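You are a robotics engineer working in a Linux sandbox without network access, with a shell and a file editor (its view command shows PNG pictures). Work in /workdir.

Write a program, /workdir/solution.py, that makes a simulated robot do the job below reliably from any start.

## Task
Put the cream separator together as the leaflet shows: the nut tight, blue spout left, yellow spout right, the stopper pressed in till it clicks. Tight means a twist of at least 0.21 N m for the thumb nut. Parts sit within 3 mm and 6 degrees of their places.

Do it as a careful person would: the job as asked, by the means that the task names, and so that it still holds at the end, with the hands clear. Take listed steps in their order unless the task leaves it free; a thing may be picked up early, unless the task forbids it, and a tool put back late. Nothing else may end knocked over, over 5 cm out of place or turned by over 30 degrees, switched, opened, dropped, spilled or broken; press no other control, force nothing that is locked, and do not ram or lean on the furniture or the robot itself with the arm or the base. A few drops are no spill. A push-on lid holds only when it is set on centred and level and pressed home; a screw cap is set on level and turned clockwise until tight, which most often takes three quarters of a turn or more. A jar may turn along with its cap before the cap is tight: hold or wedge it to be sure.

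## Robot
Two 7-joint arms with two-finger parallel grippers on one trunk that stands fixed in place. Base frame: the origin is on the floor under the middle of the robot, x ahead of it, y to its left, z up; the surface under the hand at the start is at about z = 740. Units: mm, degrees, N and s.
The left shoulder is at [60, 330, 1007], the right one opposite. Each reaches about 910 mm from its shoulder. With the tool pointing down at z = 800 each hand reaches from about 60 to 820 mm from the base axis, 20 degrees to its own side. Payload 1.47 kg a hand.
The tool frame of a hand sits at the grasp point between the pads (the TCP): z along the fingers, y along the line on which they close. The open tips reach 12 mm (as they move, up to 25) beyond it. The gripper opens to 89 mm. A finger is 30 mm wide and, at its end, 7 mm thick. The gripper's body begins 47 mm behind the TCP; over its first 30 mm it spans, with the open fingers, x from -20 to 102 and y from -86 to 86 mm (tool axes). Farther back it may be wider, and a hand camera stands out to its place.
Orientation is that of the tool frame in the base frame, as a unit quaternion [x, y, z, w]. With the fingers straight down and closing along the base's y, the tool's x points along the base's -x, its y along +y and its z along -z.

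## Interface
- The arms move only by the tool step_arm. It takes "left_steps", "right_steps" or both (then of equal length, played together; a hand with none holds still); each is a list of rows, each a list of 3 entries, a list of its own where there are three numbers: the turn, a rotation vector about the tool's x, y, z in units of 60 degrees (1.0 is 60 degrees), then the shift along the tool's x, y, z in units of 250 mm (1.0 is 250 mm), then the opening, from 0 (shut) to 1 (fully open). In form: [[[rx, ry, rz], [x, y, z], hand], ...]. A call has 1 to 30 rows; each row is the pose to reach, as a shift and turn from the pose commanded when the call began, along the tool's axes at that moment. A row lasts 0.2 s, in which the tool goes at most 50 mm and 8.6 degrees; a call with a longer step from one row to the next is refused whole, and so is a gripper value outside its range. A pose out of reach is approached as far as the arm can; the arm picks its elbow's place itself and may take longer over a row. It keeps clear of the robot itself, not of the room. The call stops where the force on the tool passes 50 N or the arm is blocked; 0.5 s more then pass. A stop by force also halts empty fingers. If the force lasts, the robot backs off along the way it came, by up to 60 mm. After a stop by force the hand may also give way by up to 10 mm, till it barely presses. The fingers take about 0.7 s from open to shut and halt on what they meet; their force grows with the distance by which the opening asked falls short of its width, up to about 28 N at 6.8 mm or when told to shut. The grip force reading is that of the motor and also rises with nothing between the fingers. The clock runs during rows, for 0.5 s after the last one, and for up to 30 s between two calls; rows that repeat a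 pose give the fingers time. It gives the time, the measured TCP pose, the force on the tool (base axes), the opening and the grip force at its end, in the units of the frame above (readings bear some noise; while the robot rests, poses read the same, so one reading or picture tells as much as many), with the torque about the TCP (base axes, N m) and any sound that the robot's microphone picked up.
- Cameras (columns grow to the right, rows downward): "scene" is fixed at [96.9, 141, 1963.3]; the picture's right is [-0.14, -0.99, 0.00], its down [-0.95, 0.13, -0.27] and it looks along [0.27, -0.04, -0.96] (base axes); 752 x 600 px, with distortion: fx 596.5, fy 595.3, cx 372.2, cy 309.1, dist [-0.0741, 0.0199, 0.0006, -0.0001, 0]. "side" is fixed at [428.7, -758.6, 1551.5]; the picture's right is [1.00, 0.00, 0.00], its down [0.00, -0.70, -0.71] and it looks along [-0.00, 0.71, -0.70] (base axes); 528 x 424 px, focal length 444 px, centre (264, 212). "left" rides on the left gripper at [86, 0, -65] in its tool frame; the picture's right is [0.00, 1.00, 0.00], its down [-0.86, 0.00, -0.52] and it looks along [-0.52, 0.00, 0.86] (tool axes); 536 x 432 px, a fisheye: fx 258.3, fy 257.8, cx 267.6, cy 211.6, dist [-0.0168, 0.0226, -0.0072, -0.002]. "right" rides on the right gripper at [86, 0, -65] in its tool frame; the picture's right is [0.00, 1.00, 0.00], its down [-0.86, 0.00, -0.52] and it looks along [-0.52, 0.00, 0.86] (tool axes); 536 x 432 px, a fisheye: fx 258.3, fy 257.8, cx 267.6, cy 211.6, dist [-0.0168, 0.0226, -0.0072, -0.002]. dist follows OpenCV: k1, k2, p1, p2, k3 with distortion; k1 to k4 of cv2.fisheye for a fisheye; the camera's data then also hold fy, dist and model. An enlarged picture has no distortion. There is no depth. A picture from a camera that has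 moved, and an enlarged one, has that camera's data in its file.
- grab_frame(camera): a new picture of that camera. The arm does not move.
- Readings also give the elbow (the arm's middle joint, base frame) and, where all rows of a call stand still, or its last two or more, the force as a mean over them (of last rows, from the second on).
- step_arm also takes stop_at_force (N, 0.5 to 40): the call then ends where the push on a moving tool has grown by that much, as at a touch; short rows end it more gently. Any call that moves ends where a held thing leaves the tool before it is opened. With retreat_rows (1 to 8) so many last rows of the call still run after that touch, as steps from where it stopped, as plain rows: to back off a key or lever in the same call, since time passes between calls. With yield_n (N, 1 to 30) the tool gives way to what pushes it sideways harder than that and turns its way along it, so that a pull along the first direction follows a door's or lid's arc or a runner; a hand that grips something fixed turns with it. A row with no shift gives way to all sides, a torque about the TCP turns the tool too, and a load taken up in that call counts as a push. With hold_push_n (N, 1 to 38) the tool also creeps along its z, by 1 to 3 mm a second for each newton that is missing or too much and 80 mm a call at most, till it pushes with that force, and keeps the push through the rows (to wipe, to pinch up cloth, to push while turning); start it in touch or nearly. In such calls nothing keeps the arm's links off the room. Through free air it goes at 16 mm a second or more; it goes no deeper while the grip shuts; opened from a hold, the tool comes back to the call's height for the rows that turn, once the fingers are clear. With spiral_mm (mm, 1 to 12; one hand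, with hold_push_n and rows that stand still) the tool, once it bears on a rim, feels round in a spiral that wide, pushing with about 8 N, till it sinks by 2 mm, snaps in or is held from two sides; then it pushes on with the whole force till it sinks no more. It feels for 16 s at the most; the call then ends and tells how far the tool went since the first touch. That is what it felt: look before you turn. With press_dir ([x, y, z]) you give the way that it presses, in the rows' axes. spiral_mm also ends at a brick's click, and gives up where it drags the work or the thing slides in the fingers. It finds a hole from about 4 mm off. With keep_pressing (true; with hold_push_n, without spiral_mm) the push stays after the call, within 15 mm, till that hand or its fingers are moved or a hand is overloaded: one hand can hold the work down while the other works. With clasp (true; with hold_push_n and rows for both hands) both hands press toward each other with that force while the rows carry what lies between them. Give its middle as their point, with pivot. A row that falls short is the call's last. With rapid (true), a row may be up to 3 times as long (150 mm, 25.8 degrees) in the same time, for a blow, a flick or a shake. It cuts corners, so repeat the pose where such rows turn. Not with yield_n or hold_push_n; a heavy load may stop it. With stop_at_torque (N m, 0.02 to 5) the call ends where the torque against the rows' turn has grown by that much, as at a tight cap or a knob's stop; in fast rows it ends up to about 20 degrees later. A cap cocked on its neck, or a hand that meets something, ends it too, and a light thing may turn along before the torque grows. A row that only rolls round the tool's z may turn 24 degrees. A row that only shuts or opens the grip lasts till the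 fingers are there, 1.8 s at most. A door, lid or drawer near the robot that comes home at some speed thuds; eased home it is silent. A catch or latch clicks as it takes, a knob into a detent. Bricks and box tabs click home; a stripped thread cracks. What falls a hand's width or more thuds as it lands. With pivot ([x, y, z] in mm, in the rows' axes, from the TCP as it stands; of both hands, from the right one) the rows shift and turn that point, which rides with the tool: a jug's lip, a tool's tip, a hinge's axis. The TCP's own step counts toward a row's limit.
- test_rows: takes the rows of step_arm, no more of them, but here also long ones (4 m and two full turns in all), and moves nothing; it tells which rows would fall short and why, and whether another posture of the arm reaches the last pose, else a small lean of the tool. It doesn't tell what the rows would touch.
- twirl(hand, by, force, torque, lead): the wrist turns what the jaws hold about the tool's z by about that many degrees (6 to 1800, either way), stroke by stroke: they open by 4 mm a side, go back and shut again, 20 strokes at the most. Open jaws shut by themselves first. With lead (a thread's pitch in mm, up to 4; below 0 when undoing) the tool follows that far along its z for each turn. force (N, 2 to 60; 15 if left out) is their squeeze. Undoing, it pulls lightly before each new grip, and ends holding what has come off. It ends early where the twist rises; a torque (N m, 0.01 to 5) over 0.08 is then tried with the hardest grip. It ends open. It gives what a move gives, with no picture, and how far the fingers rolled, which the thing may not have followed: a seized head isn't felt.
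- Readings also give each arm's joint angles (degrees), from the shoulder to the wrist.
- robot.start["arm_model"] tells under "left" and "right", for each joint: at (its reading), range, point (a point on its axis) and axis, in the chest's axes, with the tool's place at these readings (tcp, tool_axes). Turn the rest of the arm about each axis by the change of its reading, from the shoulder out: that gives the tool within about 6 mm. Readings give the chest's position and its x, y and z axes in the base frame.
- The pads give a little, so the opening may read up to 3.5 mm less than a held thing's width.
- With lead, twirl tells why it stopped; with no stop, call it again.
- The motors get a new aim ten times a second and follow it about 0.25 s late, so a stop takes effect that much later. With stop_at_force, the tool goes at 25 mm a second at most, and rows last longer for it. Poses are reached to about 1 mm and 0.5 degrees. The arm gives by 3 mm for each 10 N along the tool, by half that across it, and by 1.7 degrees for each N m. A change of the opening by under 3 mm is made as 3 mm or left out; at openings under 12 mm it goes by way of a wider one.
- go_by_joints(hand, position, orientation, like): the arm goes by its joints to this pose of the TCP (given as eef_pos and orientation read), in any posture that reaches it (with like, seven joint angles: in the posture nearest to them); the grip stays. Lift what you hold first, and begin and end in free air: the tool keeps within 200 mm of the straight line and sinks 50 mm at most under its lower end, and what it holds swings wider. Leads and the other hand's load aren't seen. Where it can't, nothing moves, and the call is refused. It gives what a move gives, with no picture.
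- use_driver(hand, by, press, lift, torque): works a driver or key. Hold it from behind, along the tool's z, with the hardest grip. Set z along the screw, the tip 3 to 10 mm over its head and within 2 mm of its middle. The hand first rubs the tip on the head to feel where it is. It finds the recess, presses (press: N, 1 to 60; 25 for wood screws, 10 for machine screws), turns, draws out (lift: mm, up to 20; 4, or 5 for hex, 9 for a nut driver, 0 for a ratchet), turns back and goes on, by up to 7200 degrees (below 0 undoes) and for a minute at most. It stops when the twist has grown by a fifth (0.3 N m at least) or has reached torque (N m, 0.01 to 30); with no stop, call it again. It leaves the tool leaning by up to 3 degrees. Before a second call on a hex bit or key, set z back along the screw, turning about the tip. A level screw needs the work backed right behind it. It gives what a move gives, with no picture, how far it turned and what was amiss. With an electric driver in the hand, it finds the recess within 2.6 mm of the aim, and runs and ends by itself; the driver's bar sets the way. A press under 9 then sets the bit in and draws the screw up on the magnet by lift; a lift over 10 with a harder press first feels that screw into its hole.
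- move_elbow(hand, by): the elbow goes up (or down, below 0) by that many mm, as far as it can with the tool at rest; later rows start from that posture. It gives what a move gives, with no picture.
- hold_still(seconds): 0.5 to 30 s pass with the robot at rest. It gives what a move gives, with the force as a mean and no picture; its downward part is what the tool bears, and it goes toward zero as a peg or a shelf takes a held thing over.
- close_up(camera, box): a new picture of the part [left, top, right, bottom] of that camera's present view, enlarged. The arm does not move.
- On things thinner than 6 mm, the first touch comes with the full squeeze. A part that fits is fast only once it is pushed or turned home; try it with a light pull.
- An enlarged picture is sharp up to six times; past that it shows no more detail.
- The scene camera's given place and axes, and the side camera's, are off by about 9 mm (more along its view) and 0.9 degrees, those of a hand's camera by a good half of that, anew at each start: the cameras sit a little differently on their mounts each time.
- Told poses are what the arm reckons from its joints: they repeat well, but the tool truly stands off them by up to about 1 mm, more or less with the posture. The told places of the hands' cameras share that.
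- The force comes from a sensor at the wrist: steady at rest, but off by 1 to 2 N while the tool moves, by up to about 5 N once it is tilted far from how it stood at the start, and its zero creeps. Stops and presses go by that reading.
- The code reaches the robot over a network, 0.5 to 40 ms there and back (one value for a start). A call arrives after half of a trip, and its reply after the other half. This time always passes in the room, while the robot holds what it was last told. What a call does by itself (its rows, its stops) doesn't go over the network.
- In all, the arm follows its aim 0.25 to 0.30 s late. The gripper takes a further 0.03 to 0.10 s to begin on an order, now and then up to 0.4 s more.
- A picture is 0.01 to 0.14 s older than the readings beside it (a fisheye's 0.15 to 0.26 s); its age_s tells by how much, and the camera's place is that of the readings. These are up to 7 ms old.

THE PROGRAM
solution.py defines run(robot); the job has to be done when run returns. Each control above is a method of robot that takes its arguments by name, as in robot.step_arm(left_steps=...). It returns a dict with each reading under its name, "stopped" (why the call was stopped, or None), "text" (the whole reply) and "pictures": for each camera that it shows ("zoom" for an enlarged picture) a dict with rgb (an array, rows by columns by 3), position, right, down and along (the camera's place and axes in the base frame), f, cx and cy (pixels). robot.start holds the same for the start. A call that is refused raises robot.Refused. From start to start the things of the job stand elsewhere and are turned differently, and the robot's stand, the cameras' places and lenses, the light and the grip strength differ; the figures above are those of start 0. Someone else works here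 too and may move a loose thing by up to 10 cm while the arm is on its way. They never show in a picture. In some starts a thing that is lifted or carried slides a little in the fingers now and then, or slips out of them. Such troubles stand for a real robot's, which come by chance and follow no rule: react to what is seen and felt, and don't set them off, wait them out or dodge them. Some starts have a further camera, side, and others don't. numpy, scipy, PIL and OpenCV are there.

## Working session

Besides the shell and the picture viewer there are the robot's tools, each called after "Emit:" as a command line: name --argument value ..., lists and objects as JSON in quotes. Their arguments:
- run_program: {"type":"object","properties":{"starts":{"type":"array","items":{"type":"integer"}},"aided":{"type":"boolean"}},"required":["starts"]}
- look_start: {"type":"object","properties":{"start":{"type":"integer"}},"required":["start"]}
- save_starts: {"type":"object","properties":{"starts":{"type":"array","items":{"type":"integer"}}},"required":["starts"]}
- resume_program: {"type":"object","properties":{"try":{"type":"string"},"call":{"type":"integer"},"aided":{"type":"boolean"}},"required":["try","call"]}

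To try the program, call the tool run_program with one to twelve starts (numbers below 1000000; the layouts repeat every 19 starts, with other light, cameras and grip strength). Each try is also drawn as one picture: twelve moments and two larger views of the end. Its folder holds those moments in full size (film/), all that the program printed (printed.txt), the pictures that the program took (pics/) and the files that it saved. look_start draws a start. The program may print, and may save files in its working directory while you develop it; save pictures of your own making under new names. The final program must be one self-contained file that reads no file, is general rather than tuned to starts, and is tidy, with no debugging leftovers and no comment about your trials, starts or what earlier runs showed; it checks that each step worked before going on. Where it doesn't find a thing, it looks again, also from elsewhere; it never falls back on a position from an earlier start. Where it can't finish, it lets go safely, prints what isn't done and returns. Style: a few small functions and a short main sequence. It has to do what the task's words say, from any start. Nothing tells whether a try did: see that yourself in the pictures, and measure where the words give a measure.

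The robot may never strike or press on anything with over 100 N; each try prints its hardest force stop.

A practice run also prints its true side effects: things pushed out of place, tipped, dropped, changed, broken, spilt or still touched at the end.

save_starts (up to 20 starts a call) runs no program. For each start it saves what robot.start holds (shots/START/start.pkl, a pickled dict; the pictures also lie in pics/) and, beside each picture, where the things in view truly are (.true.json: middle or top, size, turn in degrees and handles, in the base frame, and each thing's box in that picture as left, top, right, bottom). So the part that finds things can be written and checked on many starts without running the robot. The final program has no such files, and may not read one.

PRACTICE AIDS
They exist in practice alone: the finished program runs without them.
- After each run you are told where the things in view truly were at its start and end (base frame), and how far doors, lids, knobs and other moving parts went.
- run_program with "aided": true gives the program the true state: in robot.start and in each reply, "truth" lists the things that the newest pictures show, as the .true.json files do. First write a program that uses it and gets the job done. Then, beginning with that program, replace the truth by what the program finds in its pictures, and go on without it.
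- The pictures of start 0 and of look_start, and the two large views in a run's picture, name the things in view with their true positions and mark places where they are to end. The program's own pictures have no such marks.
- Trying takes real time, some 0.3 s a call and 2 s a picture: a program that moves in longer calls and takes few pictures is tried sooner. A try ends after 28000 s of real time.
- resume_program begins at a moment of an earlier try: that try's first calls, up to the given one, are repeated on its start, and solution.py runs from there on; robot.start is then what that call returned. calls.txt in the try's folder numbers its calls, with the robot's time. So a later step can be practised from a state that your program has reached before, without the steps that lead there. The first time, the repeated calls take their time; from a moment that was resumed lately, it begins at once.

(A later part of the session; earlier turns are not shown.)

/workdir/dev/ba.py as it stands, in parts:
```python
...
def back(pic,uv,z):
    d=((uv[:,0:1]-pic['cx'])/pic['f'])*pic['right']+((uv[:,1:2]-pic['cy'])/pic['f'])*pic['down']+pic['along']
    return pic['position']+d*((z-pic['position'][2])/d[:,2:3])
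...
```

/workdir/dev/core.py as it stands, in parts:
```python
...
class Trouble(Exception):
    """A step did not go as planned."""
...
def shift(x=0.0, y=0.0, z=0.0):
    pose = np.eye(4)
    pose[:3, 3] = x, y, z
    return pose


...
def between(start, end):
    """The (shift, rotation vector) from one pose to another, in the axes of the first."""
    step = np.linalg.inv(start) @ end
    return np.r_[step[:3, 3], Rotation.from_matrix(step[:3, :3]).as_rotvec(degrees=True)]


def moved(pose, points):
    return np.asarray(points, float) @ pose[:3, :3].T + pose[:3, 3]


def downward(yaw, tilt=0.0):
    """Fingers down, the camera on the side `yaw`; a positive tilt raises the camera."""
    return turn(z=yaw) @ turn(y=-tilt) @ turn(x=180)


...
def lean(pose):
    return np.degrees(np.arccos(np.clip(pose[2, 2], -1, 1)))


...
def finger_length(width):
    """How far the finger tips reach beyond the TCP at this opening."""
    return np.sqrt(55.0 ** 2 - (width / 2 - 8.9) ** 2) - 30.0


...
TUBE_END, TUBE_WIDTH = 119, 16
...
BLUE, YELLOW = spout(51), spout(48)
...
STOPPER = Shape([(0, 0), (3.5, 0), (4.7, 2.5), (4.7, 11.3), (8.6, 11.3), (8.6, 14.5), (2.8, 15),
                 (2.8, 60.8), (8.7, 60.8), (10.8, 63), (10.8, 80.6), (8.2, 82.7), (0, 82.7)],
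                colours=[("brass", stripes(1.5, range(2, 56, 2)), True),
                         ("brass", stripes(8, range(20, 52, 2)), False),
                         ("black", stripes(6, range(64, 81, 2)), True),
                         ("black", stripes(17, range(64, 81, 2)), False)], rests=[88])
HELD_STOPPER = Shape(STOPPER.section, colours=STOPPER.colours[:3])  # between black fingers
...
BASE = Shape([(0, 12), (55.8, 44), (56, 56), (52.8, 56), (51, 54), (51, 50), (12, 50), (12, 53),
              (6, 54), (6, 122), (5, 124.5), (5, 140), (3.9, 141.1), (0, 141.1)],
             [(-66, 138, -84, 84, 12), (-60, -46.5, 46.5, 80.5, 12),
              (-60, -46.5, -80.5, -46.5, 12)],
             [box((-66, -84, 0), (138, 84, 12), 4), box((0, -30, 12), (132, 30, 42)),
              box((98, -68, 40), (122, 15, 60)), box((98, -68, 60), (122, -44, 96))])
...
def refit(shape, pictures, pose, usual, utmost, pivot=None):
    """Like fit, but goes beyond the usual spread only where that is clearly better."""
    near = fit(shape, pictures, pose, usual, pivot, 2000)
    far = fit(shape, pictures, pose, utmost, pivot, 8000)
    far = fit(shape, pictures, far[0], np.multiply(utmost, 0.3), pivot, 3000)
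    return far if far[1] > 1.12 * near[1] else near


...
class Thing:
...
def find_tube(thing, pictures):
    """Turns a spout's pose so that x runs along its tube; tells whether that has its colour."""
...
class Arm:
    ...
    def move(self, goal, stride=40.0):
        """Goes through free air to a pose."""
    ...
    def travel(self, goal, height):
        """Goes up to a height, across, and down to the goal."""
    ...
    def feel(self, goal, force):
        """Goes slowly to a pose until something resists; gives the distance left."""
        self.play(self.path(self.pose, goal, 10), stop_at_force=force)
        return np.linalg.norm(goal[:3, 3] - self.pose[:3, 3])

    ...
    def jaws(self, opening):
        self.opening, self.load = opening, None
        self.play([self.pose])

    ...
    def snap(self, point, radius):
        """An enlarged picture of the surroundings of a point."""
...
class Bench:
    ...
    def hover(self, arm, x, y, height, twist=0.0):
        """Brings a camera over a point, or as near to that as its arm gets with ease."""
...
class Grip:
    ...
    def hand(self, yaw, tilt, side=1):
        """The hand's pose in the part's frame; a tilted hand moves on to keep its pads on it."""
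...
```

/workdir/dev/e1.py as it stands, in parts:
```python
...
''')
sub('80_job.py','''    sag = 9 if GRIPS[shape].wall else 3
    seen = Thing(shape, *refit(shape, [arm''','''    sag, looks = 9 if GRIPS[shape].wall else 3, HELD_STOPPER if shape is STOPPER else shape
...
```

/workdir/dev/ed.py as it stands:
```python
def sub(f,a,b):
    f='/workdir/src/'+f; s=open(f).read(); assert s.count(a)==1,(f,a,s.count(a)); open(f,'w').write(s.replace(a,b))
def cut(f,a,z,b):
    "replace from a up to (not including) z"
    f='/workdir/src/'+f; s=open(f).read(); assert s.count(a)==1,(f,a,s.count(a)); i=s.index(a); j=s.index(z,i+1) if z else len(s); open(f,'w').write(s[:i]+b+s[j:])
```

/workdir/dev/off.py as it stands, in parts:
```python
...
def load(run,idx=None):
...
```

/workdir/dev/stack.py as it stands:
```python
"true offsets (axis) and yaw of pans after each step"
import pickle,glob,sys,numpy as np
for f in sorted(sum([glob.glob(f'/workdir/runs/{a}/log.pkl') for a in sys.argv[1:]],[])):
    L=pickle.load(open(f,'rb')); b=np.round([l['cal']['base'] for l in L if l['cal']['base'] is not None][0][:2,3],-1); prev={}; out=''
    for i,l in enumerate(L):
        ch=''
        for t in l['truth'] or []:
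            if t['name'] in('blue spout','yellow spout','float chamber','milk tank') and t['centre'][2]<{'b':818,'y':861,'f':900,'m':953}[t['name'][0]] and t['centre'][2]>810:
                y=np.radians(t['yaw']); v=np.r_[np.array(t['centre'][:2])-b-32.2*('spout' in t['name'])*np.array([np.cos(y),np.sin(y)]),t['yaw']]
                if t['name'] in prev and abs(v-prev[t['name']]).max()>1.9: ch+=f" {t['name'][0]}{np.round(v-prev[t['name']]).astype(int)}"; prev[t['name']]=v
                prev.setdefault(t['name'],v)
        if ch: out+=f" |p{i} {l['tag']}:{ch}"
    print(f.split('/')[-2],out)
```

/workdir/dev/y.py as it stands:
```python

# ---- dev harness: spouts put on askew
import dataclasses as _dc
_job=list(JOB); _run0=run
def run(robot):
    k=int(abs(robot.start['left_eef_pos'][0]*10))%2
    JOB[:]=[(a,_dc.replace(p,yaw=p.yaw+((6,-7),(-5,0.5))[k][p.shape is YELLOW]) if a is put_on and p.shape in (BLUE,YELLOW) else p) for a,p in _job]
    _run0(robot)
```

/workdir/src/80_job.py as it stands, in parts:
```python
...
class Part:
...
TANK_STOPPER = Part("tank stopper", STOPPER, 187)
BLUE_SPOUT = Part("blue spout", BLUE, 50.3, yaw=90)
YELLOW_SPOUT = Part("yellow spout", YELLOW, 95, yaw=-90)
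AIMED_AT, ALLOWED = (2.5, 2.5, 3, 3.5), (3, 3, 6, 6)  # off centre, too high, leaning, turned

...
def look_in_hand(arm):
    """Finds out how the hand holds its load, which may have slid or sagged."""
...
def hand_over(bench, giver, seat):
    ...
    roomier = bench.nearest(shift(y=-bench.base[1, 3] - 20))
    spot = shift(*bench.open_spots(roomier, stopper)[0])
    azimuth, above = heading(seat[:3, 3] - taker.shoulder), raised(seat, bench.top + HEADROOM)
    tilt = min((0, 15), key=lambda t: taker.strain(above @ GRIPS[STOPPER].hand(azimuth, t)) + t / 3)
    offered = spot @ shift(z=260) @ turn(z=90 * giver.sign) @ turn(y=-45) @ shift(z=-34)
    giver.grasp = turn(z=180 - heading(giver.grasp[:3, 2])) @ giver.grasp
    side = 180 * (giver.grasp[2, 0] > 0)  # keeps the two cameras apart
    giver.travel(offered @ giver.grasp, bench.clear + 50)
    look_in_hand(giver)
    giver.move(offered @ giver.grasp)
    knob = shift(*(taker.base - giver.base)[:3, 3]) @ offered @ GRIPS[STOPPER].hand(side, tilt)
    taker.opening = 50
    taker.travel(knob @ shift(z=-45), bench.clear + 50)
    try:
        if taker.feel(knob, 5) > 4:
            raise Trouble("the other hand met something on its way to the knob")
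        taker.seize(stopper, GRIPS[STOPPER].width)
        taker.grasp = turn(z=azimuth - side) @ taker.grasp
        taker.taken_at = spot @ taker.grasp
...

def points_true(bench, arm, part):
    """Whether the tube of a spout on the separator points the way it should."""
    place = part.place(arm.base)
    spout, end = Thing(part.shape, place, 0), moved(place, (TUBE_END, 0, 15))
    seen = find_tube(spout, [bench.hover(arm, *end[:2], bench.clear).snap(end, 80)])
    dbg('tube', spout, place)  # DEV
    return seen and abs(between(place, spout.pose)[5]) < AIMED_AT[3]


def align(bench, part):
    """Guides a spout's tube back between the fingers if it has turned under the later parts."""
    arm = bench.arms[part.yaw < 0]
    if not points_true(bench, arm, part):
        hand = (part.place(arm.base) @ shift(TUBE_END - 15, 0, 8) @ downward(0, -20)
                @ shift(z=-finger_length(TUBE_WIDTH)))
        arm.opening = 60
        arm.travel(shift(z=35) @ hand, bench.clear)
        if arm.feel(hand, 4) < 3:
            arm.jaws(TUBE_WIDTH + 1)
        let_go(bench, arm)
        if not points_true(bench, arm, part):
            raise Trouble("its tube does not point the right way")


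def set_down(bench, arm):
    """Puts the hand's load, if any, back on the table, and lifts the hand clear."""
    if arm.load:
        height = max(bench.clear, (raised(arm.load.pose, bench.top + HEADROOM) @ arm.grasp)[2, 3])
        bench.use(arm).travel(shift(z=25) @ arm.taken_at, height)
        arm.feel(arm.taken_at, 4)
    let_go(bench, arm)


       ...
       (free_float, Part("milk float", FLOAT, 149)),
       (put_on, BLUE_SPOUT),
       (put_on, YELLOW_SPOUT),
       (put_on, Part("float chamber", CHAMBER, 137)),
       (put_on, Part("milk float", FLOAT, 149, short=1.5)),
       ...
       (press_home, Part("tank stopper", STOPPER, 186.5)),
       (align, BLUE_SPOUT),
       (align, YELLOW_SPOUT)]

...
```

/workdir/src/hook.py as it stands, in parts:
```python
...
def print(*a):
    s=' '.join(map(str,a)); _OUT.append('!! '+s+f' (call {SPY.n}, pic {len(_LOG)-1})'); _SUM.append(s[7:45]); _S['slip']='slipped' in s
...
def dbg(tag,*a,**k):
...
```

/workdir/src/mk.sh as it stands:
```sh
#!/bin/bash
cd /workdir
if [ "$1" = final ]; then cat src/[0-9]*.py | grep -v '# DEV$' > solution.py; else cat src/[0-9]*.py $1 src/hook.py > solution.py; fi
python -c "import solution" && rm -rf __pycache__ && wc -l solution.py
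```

View /workdir/dev/a.png

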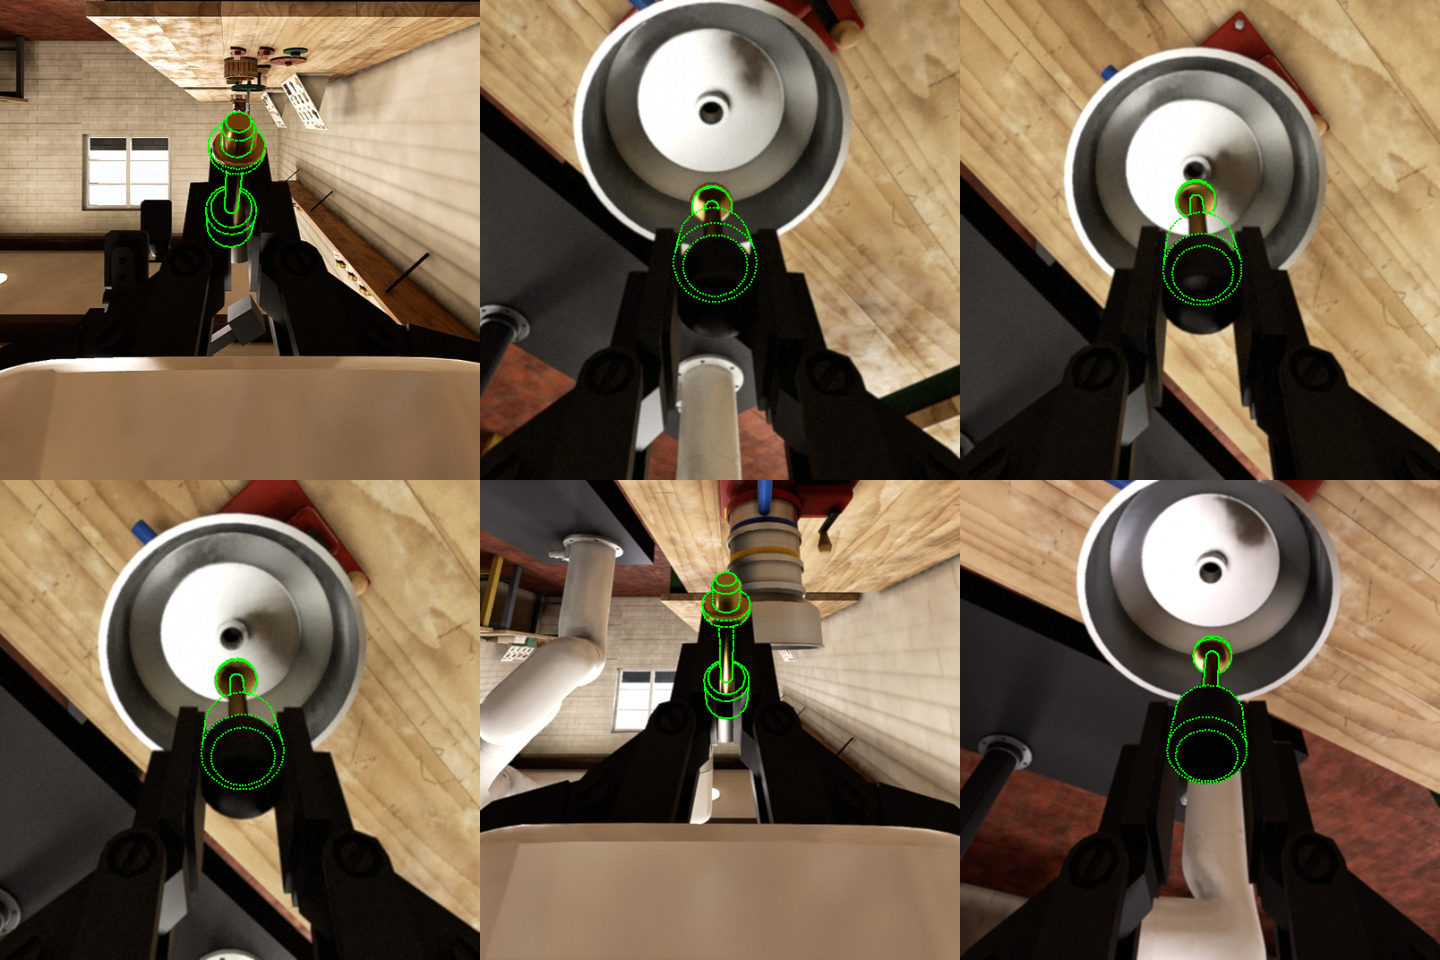

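```bash
cd /workdir; for f in runs/0{25,26,27,28,29,30,31,33,34,35,36,37,38}*/dbg.txt; do grep -A12 '== put_on tank stopper' $f | grep ' held' | head -2 | cut -c6-100 | tr '\n' '|' | sed 's/-0\.0/0/g; s/ 0\.0/ 0/g; s/p[0-9]* //g' | sed "s|^|$(basename $(dirname $f) | sed 's/_start/:/')|"; echo; done | grep . | cut -c1-160
```

```text
025:57 ev5 d[-0.2 0.1 0.2 0 0 0] err[0.2 0.1 -0.2] lean45/45 w6.6| ev15 d[1.2 -1.1 -0.1 0 0 0] err[0.7 -0.1 0.6] lean0/0 w21.7|
025:59 ev18 d[0.3 -0.6 -0.7 0 0 0] err[0.1 0.8 -0.1] lean45/45 w6.7| ev17 d[1.5 0 -0.7 0 0 0] err[0.7 -0.3 -0.3] lean0/0 w21.8|
025:60 ev4 d[2.0 -0.9 0.1 3.5 6.9 0] err[-0.8 1.0 -3.1] lean52/45 w6.6| ev21 d[-0.2 -1.2 -0.5 0 0 0] err[-0.1 -0.2 -1.0] lean0/0 w21.4|
025:61 ev6 d[1.0 -2.3 -1.7 -3.9 -18.4 0.1] err[-2.9 3.5 2.5] lean27/45 w6.8| ev17 d[-1.2 0.9 0.7 0 0 0] err[0.0 -0.9 -1.4] lean0/0 w21.6|
025:62 ev21 d[-0.9 -1.6 0 0 0 0] err[0.2 -0.3 -1.8] lean45/45 w6.7| ev15 d[-3.0 -1.5 -0.7 0 0 0] err[-0.1 -1.1 -1.7] lean0/0 w21.6|
025:63 ev7 d[-0.2 0.9 0.7 0 0 0] err[-1.0 -1.0 -1.0] lean45/45 w6.8| ev14 d[-0.4 -0.4 2.8 0.5 0.9 0] err[-0.4 -1.3 -2.0] lean1/0 w21.6|
025:64 ev19 d[-0.7 0.1 0.7 0 0 0] err[0.4 0.2 -0.7] lean45/45 w6.8|l 612: thud, thud stopped in row 4 (right hand): the held thing left the tool; the commanded 
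025:65 ev7 d[0.3 -0.6 -0.7 0 0 0] err[0 1.3 -0.1] lean45/45 w6.8| ev18 d[-0.9 -1.6 0.5 0 0 0] err[0.3 0.4 -0.6] lean0/0 w21.5|
025:67 ev20 d[-0.9 0.1 0 0 0 0] err[-1.1 0.3 -1.0] lean45/45 w6.8| ev18 d[-3.0 0.9 2.4 0.9 0.9 0] err[-1.6 1.0 -2.2] lean1/0 w21.6|
029:58 ev20 d[-0.4 0.1 0.7 0 0 0] err[-0.5 0.4 0.1] lean45/45 w6.8| ev19 d[-1.8 -0.3 3.4 1.1 0.3 0] err[-1.4 0.1 -2.5] lean1/0 w21.6|
029:68 ev15 d[0.4 -0.2 -0.7 0 0 0] err[-0.1 0.1 -2.8] lean0/0 w21.6|
029:70 ev6 d[1.4 0.7 -1.2 -3.1 1.9 0] err[0.5 1.9 -0.6] lean47/45 w6.9| ev17 d[0.8 -0.4 -0.2 0 0 0] err[-0.8 0.7 -0.9] lean0/0 w21.4|
029:71 ev19 d[-2.6 0 -6.5 1.0 -16.2 0.1] err[0.6 6.0 3.3] lean61/45 w6.8| ev21 d[-4.0 -0.8 -1.6 0.2 16.5 0] err[-0.1 -0.8 -0.3] lean17/16 w21.6|
029:72 ev4 d[1.2 0.9 2.3 -2.4 9.4 -0.1] err[0.8 -0.6 -4.6] lean55/45 w6.8| ev13 d[0.1 0.5 -0.2 0 0 0] err[0.2 -0.1 0.1] lean0/0 w21.6|
030:69 ev21 d[-0.2 -0.1 -0.6 0 0 0] err[0.4 0.5 -0.8] lean45/45 w6.7| ev19 d[-1.1 1.0 -0.7 0 0 0] err[-0.3 -0.1 -0.5] lean0/0 w22.1|
030:73 ev20 d[0.1 0.8 0.4 0 0 0] err[0 -0.7 0] lean45/45 w6.7| ev14 d[-1.9 0.5 0.3 0 0 0] err[0.6 0.7 0.4] lean0/1 w22.1|
030:74 ev15 d[-0.9 0.4 0.7 0 0 0] err[0.4 0.1 -0.3] lean45/45 w6.7| ev18 d[-2.4 0.3 1.6 -0.6 0.9 0] err[0.3 -0.7 -1.6] lean1/0 w21.6|
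030:75l 614: thud stopped in row 17 (left hand): the held thing left the tool; the commanded pose is |
030:76l 601: thud stopped in row 13 (left hand): the held thing left the tool; the commanded pose is |
030:77 ev18 d[0.2 -0.4 1.4 3.0 0.9 0] err[1.0 0.1 -2.0] lean44/45 w6.8| ev17 d[-0.5 0.2 0.1 -1.2 -1.1 0] err[-0.6 -0.1 -1.3] lean2/2 w21.6|
030:78 ev21 d[0.4 1.4 0.4 -3.8 1.2 0] err[-1.3 0.7 -1.6] lean44/45 w6.8| ev15 d[-1.8 -0.2 0.3 0 0 0] err[-0.5 -0.9 -2.4] lean0/1 w21.6|
031:73 ev20 d[-0.1 -0.1 0.3 0 0 0] err[1.1 0 -0.3] lean46/45 w6.7| ev25 d[-0.2 1.6 0.6 0 0 0] err[0.3 0.4 -0.9] lean0/0 w22.1|
031:74 ev15 d[-0.7 0.5 0.7 0 0 0] err[0.2 0 -1.0] lean45/45 w6.7| ev28 d[-0.9 1.9 0.4 0 0 0] err[0.1 0 -0.4] lean0/0 w21.6|
031:76 ev19 d[0.1 -0.1 -0.2 0 0 0] err[0.4 0.7 -0.5] lean45/45 w6.8| ev24 d[-0.1 1.6 0.1 0 0 0] err[0.2 -1.0 0.2] lean0/0 w21.6|
031:82 ev17 d[0.3 -0.4 0.1 0 0 0] err[-0.8 0.4 -0.6] lean45/45 w6.8| ev27 d[0.5 -0.7 0.7 0 0 0] err[0.6 0.3 -0.8] lean1/0 w21.7|
035:104 ev19 d[-0.9 0.6 -0.7 0 0 0] err[-0.1 -1.0 -0.2] lean45/45 w6.8| ev28 d[1.3 0 -0.7 0 0 0] err[0.7 0.9 0.9] lean0/1 w21.6|
036:101 ev15 d[-0.7 -0.6 0.7 0 0 0] err[-0.2 -0.4 -0.3] lean45/45 w6.7| ev26 d[1.4 0.7 0.1 0 0 0] err[0.2 0.5 0.2] lean0/0 w21.5|
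036:102 ev18 d[-0.7 -0.4 0.7 0 0 0] err[0 0.4 -1.6] lean45/45 w6.8| ev28 d[0.2 0.4 -0.6 0 0 0] err[1.1 0.2 -1.7] lean0/1 w21.8|
036:104l 903: thud stopped in row 17 (left hand): the held thing left the tool; the commanded pose is | ev16 d[-0.5 -0.5 0.2 0 0 0] err[-0.5 -0.5 -0.5] lean45/4
037:110 ev14 d[0.9 -0.7 2.4 0.7 10.9 0] err[-0.3 -2.4 -4.2] lean56/45 w6.6| ev24 d[10.0 0.5 1.6 -0.5 -10.7 0] err[-0.6 -1.0 -0.9] lean11/11 w21.7|
037:113 ev18 d[-0.7 0.2 0.7 0 0 0] err[-0.7 0.1 -0.8] lean45/45 w6.8| ev26 d[-0.8 0.5 -0.2 0 0 0] err[0.1 -0.1 0.3] lean0/0 w21.6|
037:114 ev16 d[0.8 1.3 -0.7 0 0 0] err[0.4 0.7 0.3] lean45/45 w6.8| ev26 d[-1.2 0.7 0.7 0 0 0] err[0.6 -0.3 -0.1] lean0/0 w21.6|
037:115 ev18 d[-0.7 1.0 0.7 0 0 0] err[0.3 0.7 -0.4] lean45/45 w6.8| ev25 d[-0.7 -0.1 -0.1 0 0 0] err[-0.1 -0.2 -1.2] lean0/1 w21.6|
037:116 ev18 d[0.2 -0.1 -0.5 0 0 0] err[0.5 1.1 -0.1] lean45/45 w6.8| ev27 d[0.7 2.6 0.4 0 0 0] err[0.5 -0.1 -0.4] lean0/1 w21.6|
037:117 ev16 d[-0.2 -0.3 0.7 0 0 0] err[-0.4 0.1 -0.5] lean45/45 w6.8| ev23 d[1.7 -0.1 0.3 0 0 0] err[0.7 0.5 -0.6] lean0/0 w21.6|
037:118 ev18 d[-0.1 1.1 -0.3 3.9 0.8 0] err[0.7 -0.5 0.2] lean46/45 w6.8| ev26 d[1.6 1.8 0.4 0 0 0] err[0.7 0.7 0] lean0/1 w21.7|
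037:119 ev18 d[-0.3 -0.4 0.5 0 0 0] err[-0.4 0 -1.6] lean45/45 w6.6| ev28 d[-0.5 0.2 -0.4 0 0 0] err[0 0.2 -0.8] lean0/0 w21.7|
037:120 ev15 d[0.3 1.0 0.7 0 0 0] err[-0.3 -0.3 -1.0] lean45/45 w6.7| ev26 d[1.2 0.9 0.7 0 0 0] err[-0.3 -0.3 0.9] lean0/0 w21.6|
038:110 ev15 d[2.6 0.2 1.6 3.8 11.4 0.1] err[0.4 -0.7 -4.9] lean56/45 w6.6| ev24 d[9.1 0.5 0.3 -0.6 -11.4 0] err[-0.8 0 -1.8] lean12/12 w21.7|
038:113 ev18 d[0.1 0.7 0.7 0 0 0] err[-0.4 -0.6 -0.8] lean45/45 w6.8| ev26 d[-1.7 -0.7 -0.7 0 0 0] err[-0.7 0.1 0] lean0/0 w21.6|
038:114 ev17 d[6.5 -1.0 -4.3 3.9 8.5 0.1] err[-2.3 5.1 -4.4] lean54/45 w6.8| ev23 d[10.9 -1.3 1.5 0 -20.4 0.1] err[0.8 1.3 -5.1] lean20/9 w21.6|
038:116 ev20 d[-0.1 -0.6 0.6 0 0 0] err[0.5 1.4 -0.2] lean45/45 w6.8| ev29 d[1.3 1.7 -0.6 0 0 0] err[0.3 -0.4 -0.1] lean0/1 w21.6|grep: runs/026*/dbg.txt: No such file or directory
grep: runs/027*/dbg.txt: No such file or directory
grep: runs/028*/dbg.txt: No such file or directory
```

```bash
cd /workdir/dev; cat > t.py <<'EOF'
from off import *
for run,i in (('038_start114',111),('038_start110',116),('038_start113',None),('038_start116',None),('031_start73',None)):
    if i is None:
        L=pickle.load(open(f'/workdir/runs/{run}/log.pkl','rb')); i=[k for k,l in enumerate(L) if l['tag']=='held tank stopper'][0]
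    A,P=load(run,[i]); p=P[i]; prior=p.fits[0][2]; tips=p.hand@shift(z=18); t=[t for t in p.truth if 'stopper' in t['name']][0]
    print(run,'prior err',moved(prior,(0,0,41.35))-t['centre'])
    for ut in ((9,3,8,3,18,0),(9,3,8,3,2,0),(9,3,3,3,2,0),(6,3,1,3,2,0)):
        pose,s=refit(HELD_STOPPER,[p],prior,(3,3,.7,0,0,0),ut,tips); print('  ',ut,round(s*np.sqrt(STOPPER.length),1),between(tips,pose@np.linalg.inv(prior)@tips),moved(pose,(0,0,41.35))-t['centre'])
EOF
python t.py
```

```text
038_start114 prior err [-0.9  -1.43  0.13]
   (9, 3, 8, 3, 18, 0) 16.5 [ 6.39 -0.96 -4.26  3.9   8.53  0.06] [-2.33  5.02 -4.44]
   (9, 3, 8, 3, 2, 0) 13.9 [-5.88  2.35  6.15 -3.76 -2.6  -0.  ] [ 1.82 -9.56  2.23]
   (9, 3, 3, 3, 2, 0) 15.3 [ 2.11  0.31 -2.65 -3.65  0.32  0.  ] [-0.25  1.88 -0.33]
   (6, 3, 1, 3, 2, 0) 15.2 [ 0.92  0.39 -1.25 -3.67 -0.3   0.  ] [-0.16  0.1   0.04]
038_start110 prior err [ 0.27 -0.43 -0.46]
   (9, 3, 8, 3, 18, 0) 14.9 [ 2.23  0.16  1.97  2.59 11.34  0.05] [ 0.37 -1.13 -4.91]
   (9, 3, 8, 3, 2, 0) 12.1 [ 2.    1.38 -4.3   3.49 -1.46 -0.01] [1.62 4.13 1.49]
   (9, 3, 3, 3, 2, 0) 12.1 [ 0.54  3.6  -1.8  -3.84  1.73 -0.02] [3.93 1.01 0.28]
   (6, 3, 1, 3, 2, 0) 12.1 [ 0.01  3.62 -1.18 -3.17  1.45  0.01] [3.94 0.22 0.23]
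038_start113 prior err [ 0.35 -0.03 -0.43]
   (9, 3, 8, 3, 18, 0) 18.2 [ 0.07  0.73  0.7  -0.    0.    0.  ] [-0.38 -0.57 -0.88]
   (9, 3, 8, 3, 2, 0) 18.2 [ 0.07  0.73  0.7  -0.    0.    0.  ] [-0.38 -0.57 -0.88]
   (9, 3, 3, 3, 2, 0) 18.2 [ 0.07  0.73  0.7  -0.    0.    0.  ] [-0.38 -0.57 -0.88]
   (6, 3, 1, 3, 2, 0) 18.2 [ 0.07  0.73  0.7  -0.    0.    0.  ] [-0.38 -0.57 -0.88]
038_start116 prior err [-0.12  1.71  0.38]
   (9, 3, 8, 3, 18, 0) 20.2 [-0.1  -0.59  0.62  0.    0.   -0.  ] [ 0.47  1.43 -0.19]
   (9, 3, 8, 3, 2, 0) 20.2 [-0.1  -0.59  0.62  0.    0.   -0.  ] [ 0.47  1.43 -0.19]
   (9, 3, 3, 3, 2, 0) 20.2 [-0.1  -0.59  0.62  0.    0.   -0.  ] [ 0.47  1.43 -0.19]
   (6, 3, 1, 3, 2, 0) 20.2 [-0.1  -0.59  0.62  0.    0.   -0.  ] [ 0.47  1.43 -0.19]
031_start73 prior err [ 0.92  0.12 -0.03]
   (9, 3, 8, 3, 18, 0) 19.9 [-0.05 -0.15  0.31  0.   -0.    0.  ] [ 1.07 -0.04 -0.3 ]
   (9, 3, 8, 3, 2, 0) 19.9 [-0.05 -0.15  0.31  0.   -0.    0.  ] [ 1.07 -0.04 -0.3 ]
   (9, 3, 3, 3, 2, 0) 19.9 [-0.05 -0.15  0.31  0.   -0.    0.  ] [ 1.07 -0.04 -0.3 ]
   (6, 3, 1, 3, 2, 0) 19.9 [-0.05 -0.15  0.31  0.   -0.    0.  ] [ 1.07 -0.04 -0.3 ]
```

```bash
cd /workdir; python - <<'EOF'
import glob,re
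n=0
for f in sorted(glob.glob('runs/0[23]*/dbg.txt')):
    head='';first=False
    for l in open(f):
        if l.startswith('=='): head=' '.join(l.split()[2:4])
        if l.startswith(' hover'): first=True
        m=re.match(r' held.* d\[(.*?)\] err\[(.*?)\] lean(\d+)/(\d+)',l)
        if m and first:
            first=False; n+=1; d=list(map(float,m[1].split())); e=list(map(float,m[2].split()))
            if 'ring' not in head and (abs(d[0])>3.2 or abs(d[2])>3.2 or abs(d[4])>5) and max(map(abs,e))<2.5: print(f.split('/')[1],head,l.strip()[5:90])
print(n)
EOF
```

```text
025_start59 milk float p102 ev14 d[-1.6 -0.6 1.6 -0.8 5.2 0.0] err[-0.2 0.2 -1.0] lean6/1 w13.4
025_start63 float chamber p84 ev53 d[3.6 0.7 -0.8 -4.6 -0.2 0.0] err[-0.9 -0.1 -0.4] lean4/5 w9.5
025_start64 tank stopper p120 ev20 d[1.1 0.8 3.9 -3.9 4.4 -0.1] err[0.2 1.3 -1.7] lean41/45 w6.8
030_start75 tank stopper p123 ev8 d[-3.3 0.3 -0.4 -0.0 1.9 -0.0] err[1.0 -0.7 -0.7] lean47/46 w6.8
030_start76 tank stopper p150 ev13 d[-10.5 -0.3 1.5 -1.1 -2.3 0.0] err[-1.3 0.5 -1.5] lean3/3 w21.6
030_start82 float chamber p131 ev47 d[3.5 0.8 -2.0 -5.1 -0.1 -0.0] err[-0.2 0.7 0.7] lean5/5 w9.7
030_start82 tank stopper p177 ev6 d[0.7 0.1 0.2 3.4 7.8 0.0] err[-0.2 1.7 -0.1] lean53/51 w6.8
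035_start104 steel cone p54 ev25 d[0.4 0.1 5.6 -1.0 -3.4 0.0] err[-0.0 -0.2 -0.2] lean3/3 w20.0
035_start104 float chamber p99 ev31 d[-6.3 1.9 -3.4 -1.9 0.3 0.0] err[-0.2 -0.3 -0.6] lean2/2 w10.0
035_start104 milk tank p115 ev59 d[-8.6 -1.2 -4.4 -1.6 -0.2 0.0] err[-0.7 -0.0 -0.7] lean1/1 w5.7
036_start101 thumb nut p104 ev29 d[0.5 -0.1 3.3 0.5 0.9 -0.0] err[-0.9 0.0 -0.4] lean1/1 w28.7
036_start101 milk float p151 ev13 d[-1.7 0.4 6.4 -0.3 4.6 -0.0] err[-1.1 -0.3 -1.9] lean5/0 w13.6
036_start102 thumb nut p92 ev31 d[2.5 -0.1 5.2 0.5 0.8 0.0] err[1.2 0.2 -0.2] lean1/0 w29.9
036_start102 yellow spout p116 ev32 d[-3.3 -0.7 1.3 9.8 2.8 -2.0] err[1.2 -0.3 -1.4] lean10/10 w9.2
036_start102 milk tank p153 ev55 d[0.6 -1.3 2.9 -1.0 6.3 0.0] err[0.4 -0.0 -2.1] lean6/6 w3.1
036_start104 thumb nut p92 ev33 d[1.8 -0.2 4.4 0.0 0.7 0.0] err[0.6 -0.9 0.6] lean1/1 w30.0
036_start104 milk float p148 ev19 d[2.0 0.5 4.4 -0.8 2.4 0.0] err[-0.0 -1.3 -0.2] lean3/0 w13.5
037_start110 milk float p94 ev14 d[-1.1 -0.4 0.5 0.5 5.2 -0.0] err[-0.9 -0.2 -1.1] lean5/0 w14.0
037_start114 milk float p99 ev16 d[-1.2 0.3 1.4 -1.2 5.8 0.0] err[-0.4 0.6 -1.1] lean6/0 w14.0
037_start120 steel cone p37 ev20 d[-0.0 0.7 3.4 -0.4 -1.4 0.0] err[-1.1 0.2 -0.0] lean2/1 w20.4
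037_start121 steel cone p44 ev19 d[-0.4 0.0 4.0 -0.4 3.4 0.0] err[0.4 0.7 -0.3] lean3/3 w20.0
728
```

```bash
cd /workdir/dev; cat > e.py <<'EOF'
from ed import *
sub('80_job.py','''    look_in_hand(giver)
    giver.move(offered @ giver.grasp)
''','')
sub('80_job.py','''            arm.jaws(TUBE_WIDTH + 1)
''','''            arm.jaws(0)
            dbg('squeezed', arm.width)  # DEV
''')
EOF
python e.py; cd ..
src/mk.sh dev/y.py
```

```text
1530 solution.py
```

Emit:
run_program --starts '[110,113,114,116]' --aided true

```text
start 110: the program ran to its end; ended at 1065 s after 658 calls; force stops 0; side effects: none; picture: runs/039_start110/film.png
truly, at the start (base frame, mm): bowl foot middle [280.0, 7.0, 755.0], turned -129.0 degrees; rubber ring middle [325.0, -158.0, 744.0], turned -58.0 degrees; steel cone middle [385.0, 34.0, 749.0], turned 66.0 degrees; steel cone middle [378.0, 368.0, 749.0], turned 9.0 degrees; steel cone middle [289.0, 193.0, 749.0], turned 55.0 degrees; brass cone middle [634.0, -75.0, 749.0], turned -85.0 degrees; bowl hood middle [371.0, 182.0, 768.0], turned 96.0 degrees; blue spout middle [306.0, -317.0, 765.0], turned -93.0 degrees; yellow spout middle [574.0, -226.0, 764.0], turned -169.0 degrees; float chamber middle [397.0, -556.0, 761.0], turned -73.0 degrees; milk float middle [496.0, 329.0, 751.0], turned -39.0 degrees; milk tank middle [666.0, -500.0, 777.0], turned -91.0 degrees; thumb nut middle [439.0, 197.0, 747.0], turned 110.0 degrees; tank stopper middle [584.0, 31.0, 750.0], turned 43.0 degrees; tap block middle [570.0, 160.0, 751.0], turned -90.0 degrees; separator leaflet middle [806.0, 213.0, 873.0], turned -90.0 degrees
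truly, at the end (base frame, mm): bowl foot middle [430.0, -100.0, 809.0], turned -160.0 degrees; rubber ring middle [430.0, -100.0, 808.0], turned -175.0 degrees; steel cone middle [430.0, -100.0, 833.0], turned 50.0 degrees; steel cone middle [429.0, -100.0, 842.0], turned -49.0 degrees; steel cone middle [430.0, -100.0, 824.0], turned 20.0 degrees; brass cone middle [430.0, -100.0, 851.0], turned -81.0 degrees; bowl hood middle [431.0, -100.0, 840.0], turned 84.0 degrees; blue spout middle [429.0, -69.0, 816.0], turned 93.0 degrees; yellow spout middle [431.0, -132.0, 859.0], turned -90.0 degrees; float chamber middle [432.0, -100.0, 898.0], turned 6.0 degrees; milk float middle [433.0, -100.0, 900.0], turned -81.0 degrees; milk tank middle [432.0, -101.0, 951.0], turned -56.0 degrees; thumb nut middle [430.0, -100.0, 875.0], turned 93.0 degrees; tank stopper middle [432.0, -101.0, 968.0], turned 45.0 degrees
(thumb nut): the fingers shut to 0.0 m | arator is put together. | base [430 -100] elbow 479 1178 real 1145

start 113: the program ran to its end; ended at 1090 s after 655 calls; force stops 0; side effects: none; picture: runs/039_start113/film.png
truly, at the start (base frame, mm): bowl foot middle [428.0, 88.0, 755.0], turned 156.0 degrees; rubber ring middle [403.0, 223.0, 744.0], turned 47.0 degrees; steel cone middle [711.0, 67.0, 749.0], turned -163.0 degrees; steel cone middle [695.0, 397.0, 749.0], turned 13.0 degrees; steel cone middle [451.0, 444.0, 749.0], turned 50.0 degrees; brass cone middle [517.0, 361.0, 749.0], turned 178.0 degrees; bowl hood middle [552.0, 475.0, 768.0], turned -115.0 degrees; blue spout middle [429.0, -239.0, 765.0], turned -94.0 degrees; yellow spout middle [715.0, -217.0, 764.0], turned 71.0 degrees; float chamber middle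 [412.0, -422.0, 761.0], turned -100.0 degrees; milk float middle [514.0, 222.0, 751.0], turned -48.0 degrees; milk tank middle [594.0, -455.0, 777.0], turned -147.0 degrees; thumb nut middle [555.0, 145.0, 747.0], turned 85.0 degrees; tank stopper middle [717.0, 178.0, 750.0], turned 79.0 degrees
truly, at the end (base frame, mm): bowl foot middle [531.0, 0.0, 809.0], turned -173.0 degrees; rubber ring middle [530.0, 0.0, 808.0], turned -35.0 degrees; steel cone middle [530.0, 0.0, 842.0], turned 151.0 degrees; steel cone middle [530.0, 0.0, 824.0], turned 29.0 degrees; steel cone middle [530.0, 0.0, 833.0], turned 1.0 degrees; brass cone middle [530.0, 0.0, 851.0], turned 151.0 degrees; bowl hood middle [530.0, -1.0, 840.0], turned -157.0 degrees; blue spout middle [530.0, 32.0, 816.0], turned 93.0 degrees; yellow spout middle [530.0, -31.0, 859.0], turned -90.0 degrees; float chamber middle [531.0, 1.0, 898.0], turned -50.0 degrees; milk float middle [531.0, 1.0, 900.0], turned -71.0 degrees; milk tank middle [531.0, 1.0, 951.0], turned -94.0 degrees; thumb nut middle [530.0, 0.0, 875.0], turned 135.0 degrees; tank stopper middle [531.0, 1.0, 968.0], turned -146.0 degrees
arator is put together. | base [530 -0] elbow 491 1113 real 1208

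start 114: the program ran to its end; ended at 1037 s after 649 calls; force stops 0; side effects: none; picture: runs/039_start114/film.png
truly, at the start (base frame, mm): bowl foot middle [315.0, 180.0, 755.0], turned -111.0 degrees; rubber ring middle [369.0, 333.0, 744.0], turned 68.0 degrees; steel cone middle [432.0, 590.0, 749.0], turned -4.0 degrees; steel cone middle [719.0, 162.0, 749.0], turned -12.0 degrees; steel cone middle [404.0, 440.0, 749.0], turned 84.0 degrees; brass cone middle [468.0, 362.0, 749.0], turned 35.0 degrees; bowl hood middle [256.0, 294.0, 768.0], turned 64.0 degrees; blue spout middle [334.0, -36.0, 765.0], turned 105.0 degrees; yellow spout middle [488.0, -131.0, 764.0], turned -90.0 degrees; float chamber middle [405.0, -345.0, 761.0], turned 105.0 degrees; milk float middle [272.0, 439.0, 751.0], turned 55.0 degrees; milk tank middle [651.0, -259.0, 777.0], turned 70.0 degrees; thumb nut middle [420.0, 211.0, 747.0], turned 137.0 degrees; tank stopper middle [684.0, 109.0, 750.0], turned -57.0 degrees; tap block middle [570.0, 360.0, 751.0], turned -90.0 degrees
truly, at the end (base frame, mm): bowl foot middle [430.0, 100.0, 809.0], turned -82.0 degrees; rubber ring middle [430.0, 100.0, 808.0], turned -41.0 degrees; steel cone middle [430.0, 99.0, 833.0], turned -66.0 degrees; steel cone middle [430.0, 99.0, 842.0], turned -71.0 degrees; steel cone middle [430.0, 100.0, 824.0], turned 68.0 degrees; brass cone middle [430.0, 99.0, 851.0], turned 4.0 degrees; bowl hood middle [430.0, 99.0, 840.0], turned 47.0 degrees; blue spout middle [429.0, 132.0, 816.0], turned 95.0 degrees; yellow spout middle [430.0, 68.0, 859.0], turned -90.0 degrees; float chamber middle [431.0, 99.0, 898.0], turned 156.0 degrees; milk float middle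 [431.0, 100.0, 900.0], turned 32.0 degrees; milk tank middle [432.0, 99.0, 951.0], turned 121.0 degrees; thumb nut middle [430.0, 100.0, 876.0], turned -171.0 degrees; tank stopper middle [432.0, 99.0, 968.0], turned 48.0 degrees; tap block middle [570.0, 360.0, 751.0], turned -90.0 degrees
arator is put together. | base [430 100] elbow 531 1140 real 1153

start 116: the program ran to its end; ended at 1088 s after 649 calls; force stops 0; side effects: none; picture: runs/039_start116/film.png
truly, at the start (base frame, mm): bowl foot middle [323.0, -156.0, 755.0], turned 61.0 degrees; rubber ring middle [363.0, -44.0, 744.0], turned -146.0 degrees; steel cone middle [353.0, 120.0, 749.0], turned -47.0 degrees; steel cone middle [379.0, 252.0, 749.0], turned 75.0 degrees; steel cone middle [469.0, 18.0, 749.0], turned -43.0 degrees; brass cone middle [510.0, 125.0, 749.0], turned -126.0 degrees; bowl hood middle [343.0, 350.0, 768.0], turned -161.0 degrees; blue spout middle [333.0, -322.0, 765.0], turned -91.0 degrees; yellow spout middle [675.0, -225.0, 764.0], turned -86.0 degrees; float chamber middle [385.0, -502.0, 761.0], turned -69.0 degrees; milk float middle [657.0, 48.0, 751.0], turned 136.0 degrees; milk tank middle [622.0, -566.0, 777.0], turned 163.0 degrees; thumb nut middle [541.0, 17.0, 747.0], turned -43.0 degrees; tank stopper middle [741.0, -15.0, 750.0], turned -83.0 degrees
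truly, at the end (base frame, mm): bowl foot middle [480.0, -100.0, 809.0], turned 76.0 degrees; rubber ring middle [479.0, -100.0, 808.0], turned 80.0 degrees; steel cone middle [480.0, -100.0, 833.0], turned -62.0 degrees; steel cone middle [480.0, -100.0, 824.0], turned 45.0 degrees; steel cone middle [480.0, -101.0, 842.0], turned -104.0 degrees; brass cone middle [480.0, -101.0, 851.0], turned -139.0 degrees; bowl hood middle [480.0, -100.0, 840.0], turned 97.0 degrees; blue spout middle [480.0, -69.0, 816.0], turned 89.0 degrees; yellow spout middle [480.0, -132.0, 859.0], turned -89.0 degrees; float chamber middle [479.0, -100.0, 898.0], turned -22.0 degrees; milk float middle [479.0, -100.0, 900.0], turned 124.0 degrees; milk tank middle [480.0, -100.0, 951.0], turned -150.0 degrees; thumb nut middle [480.0, -100.0, 876.0], turned -9.0 degrees; tank stopper middle [480.0, -100.0, 968.0], turned -142.0 degrees
arator is put together. | base [481 -99] elbow 548 1089 real 1201
```

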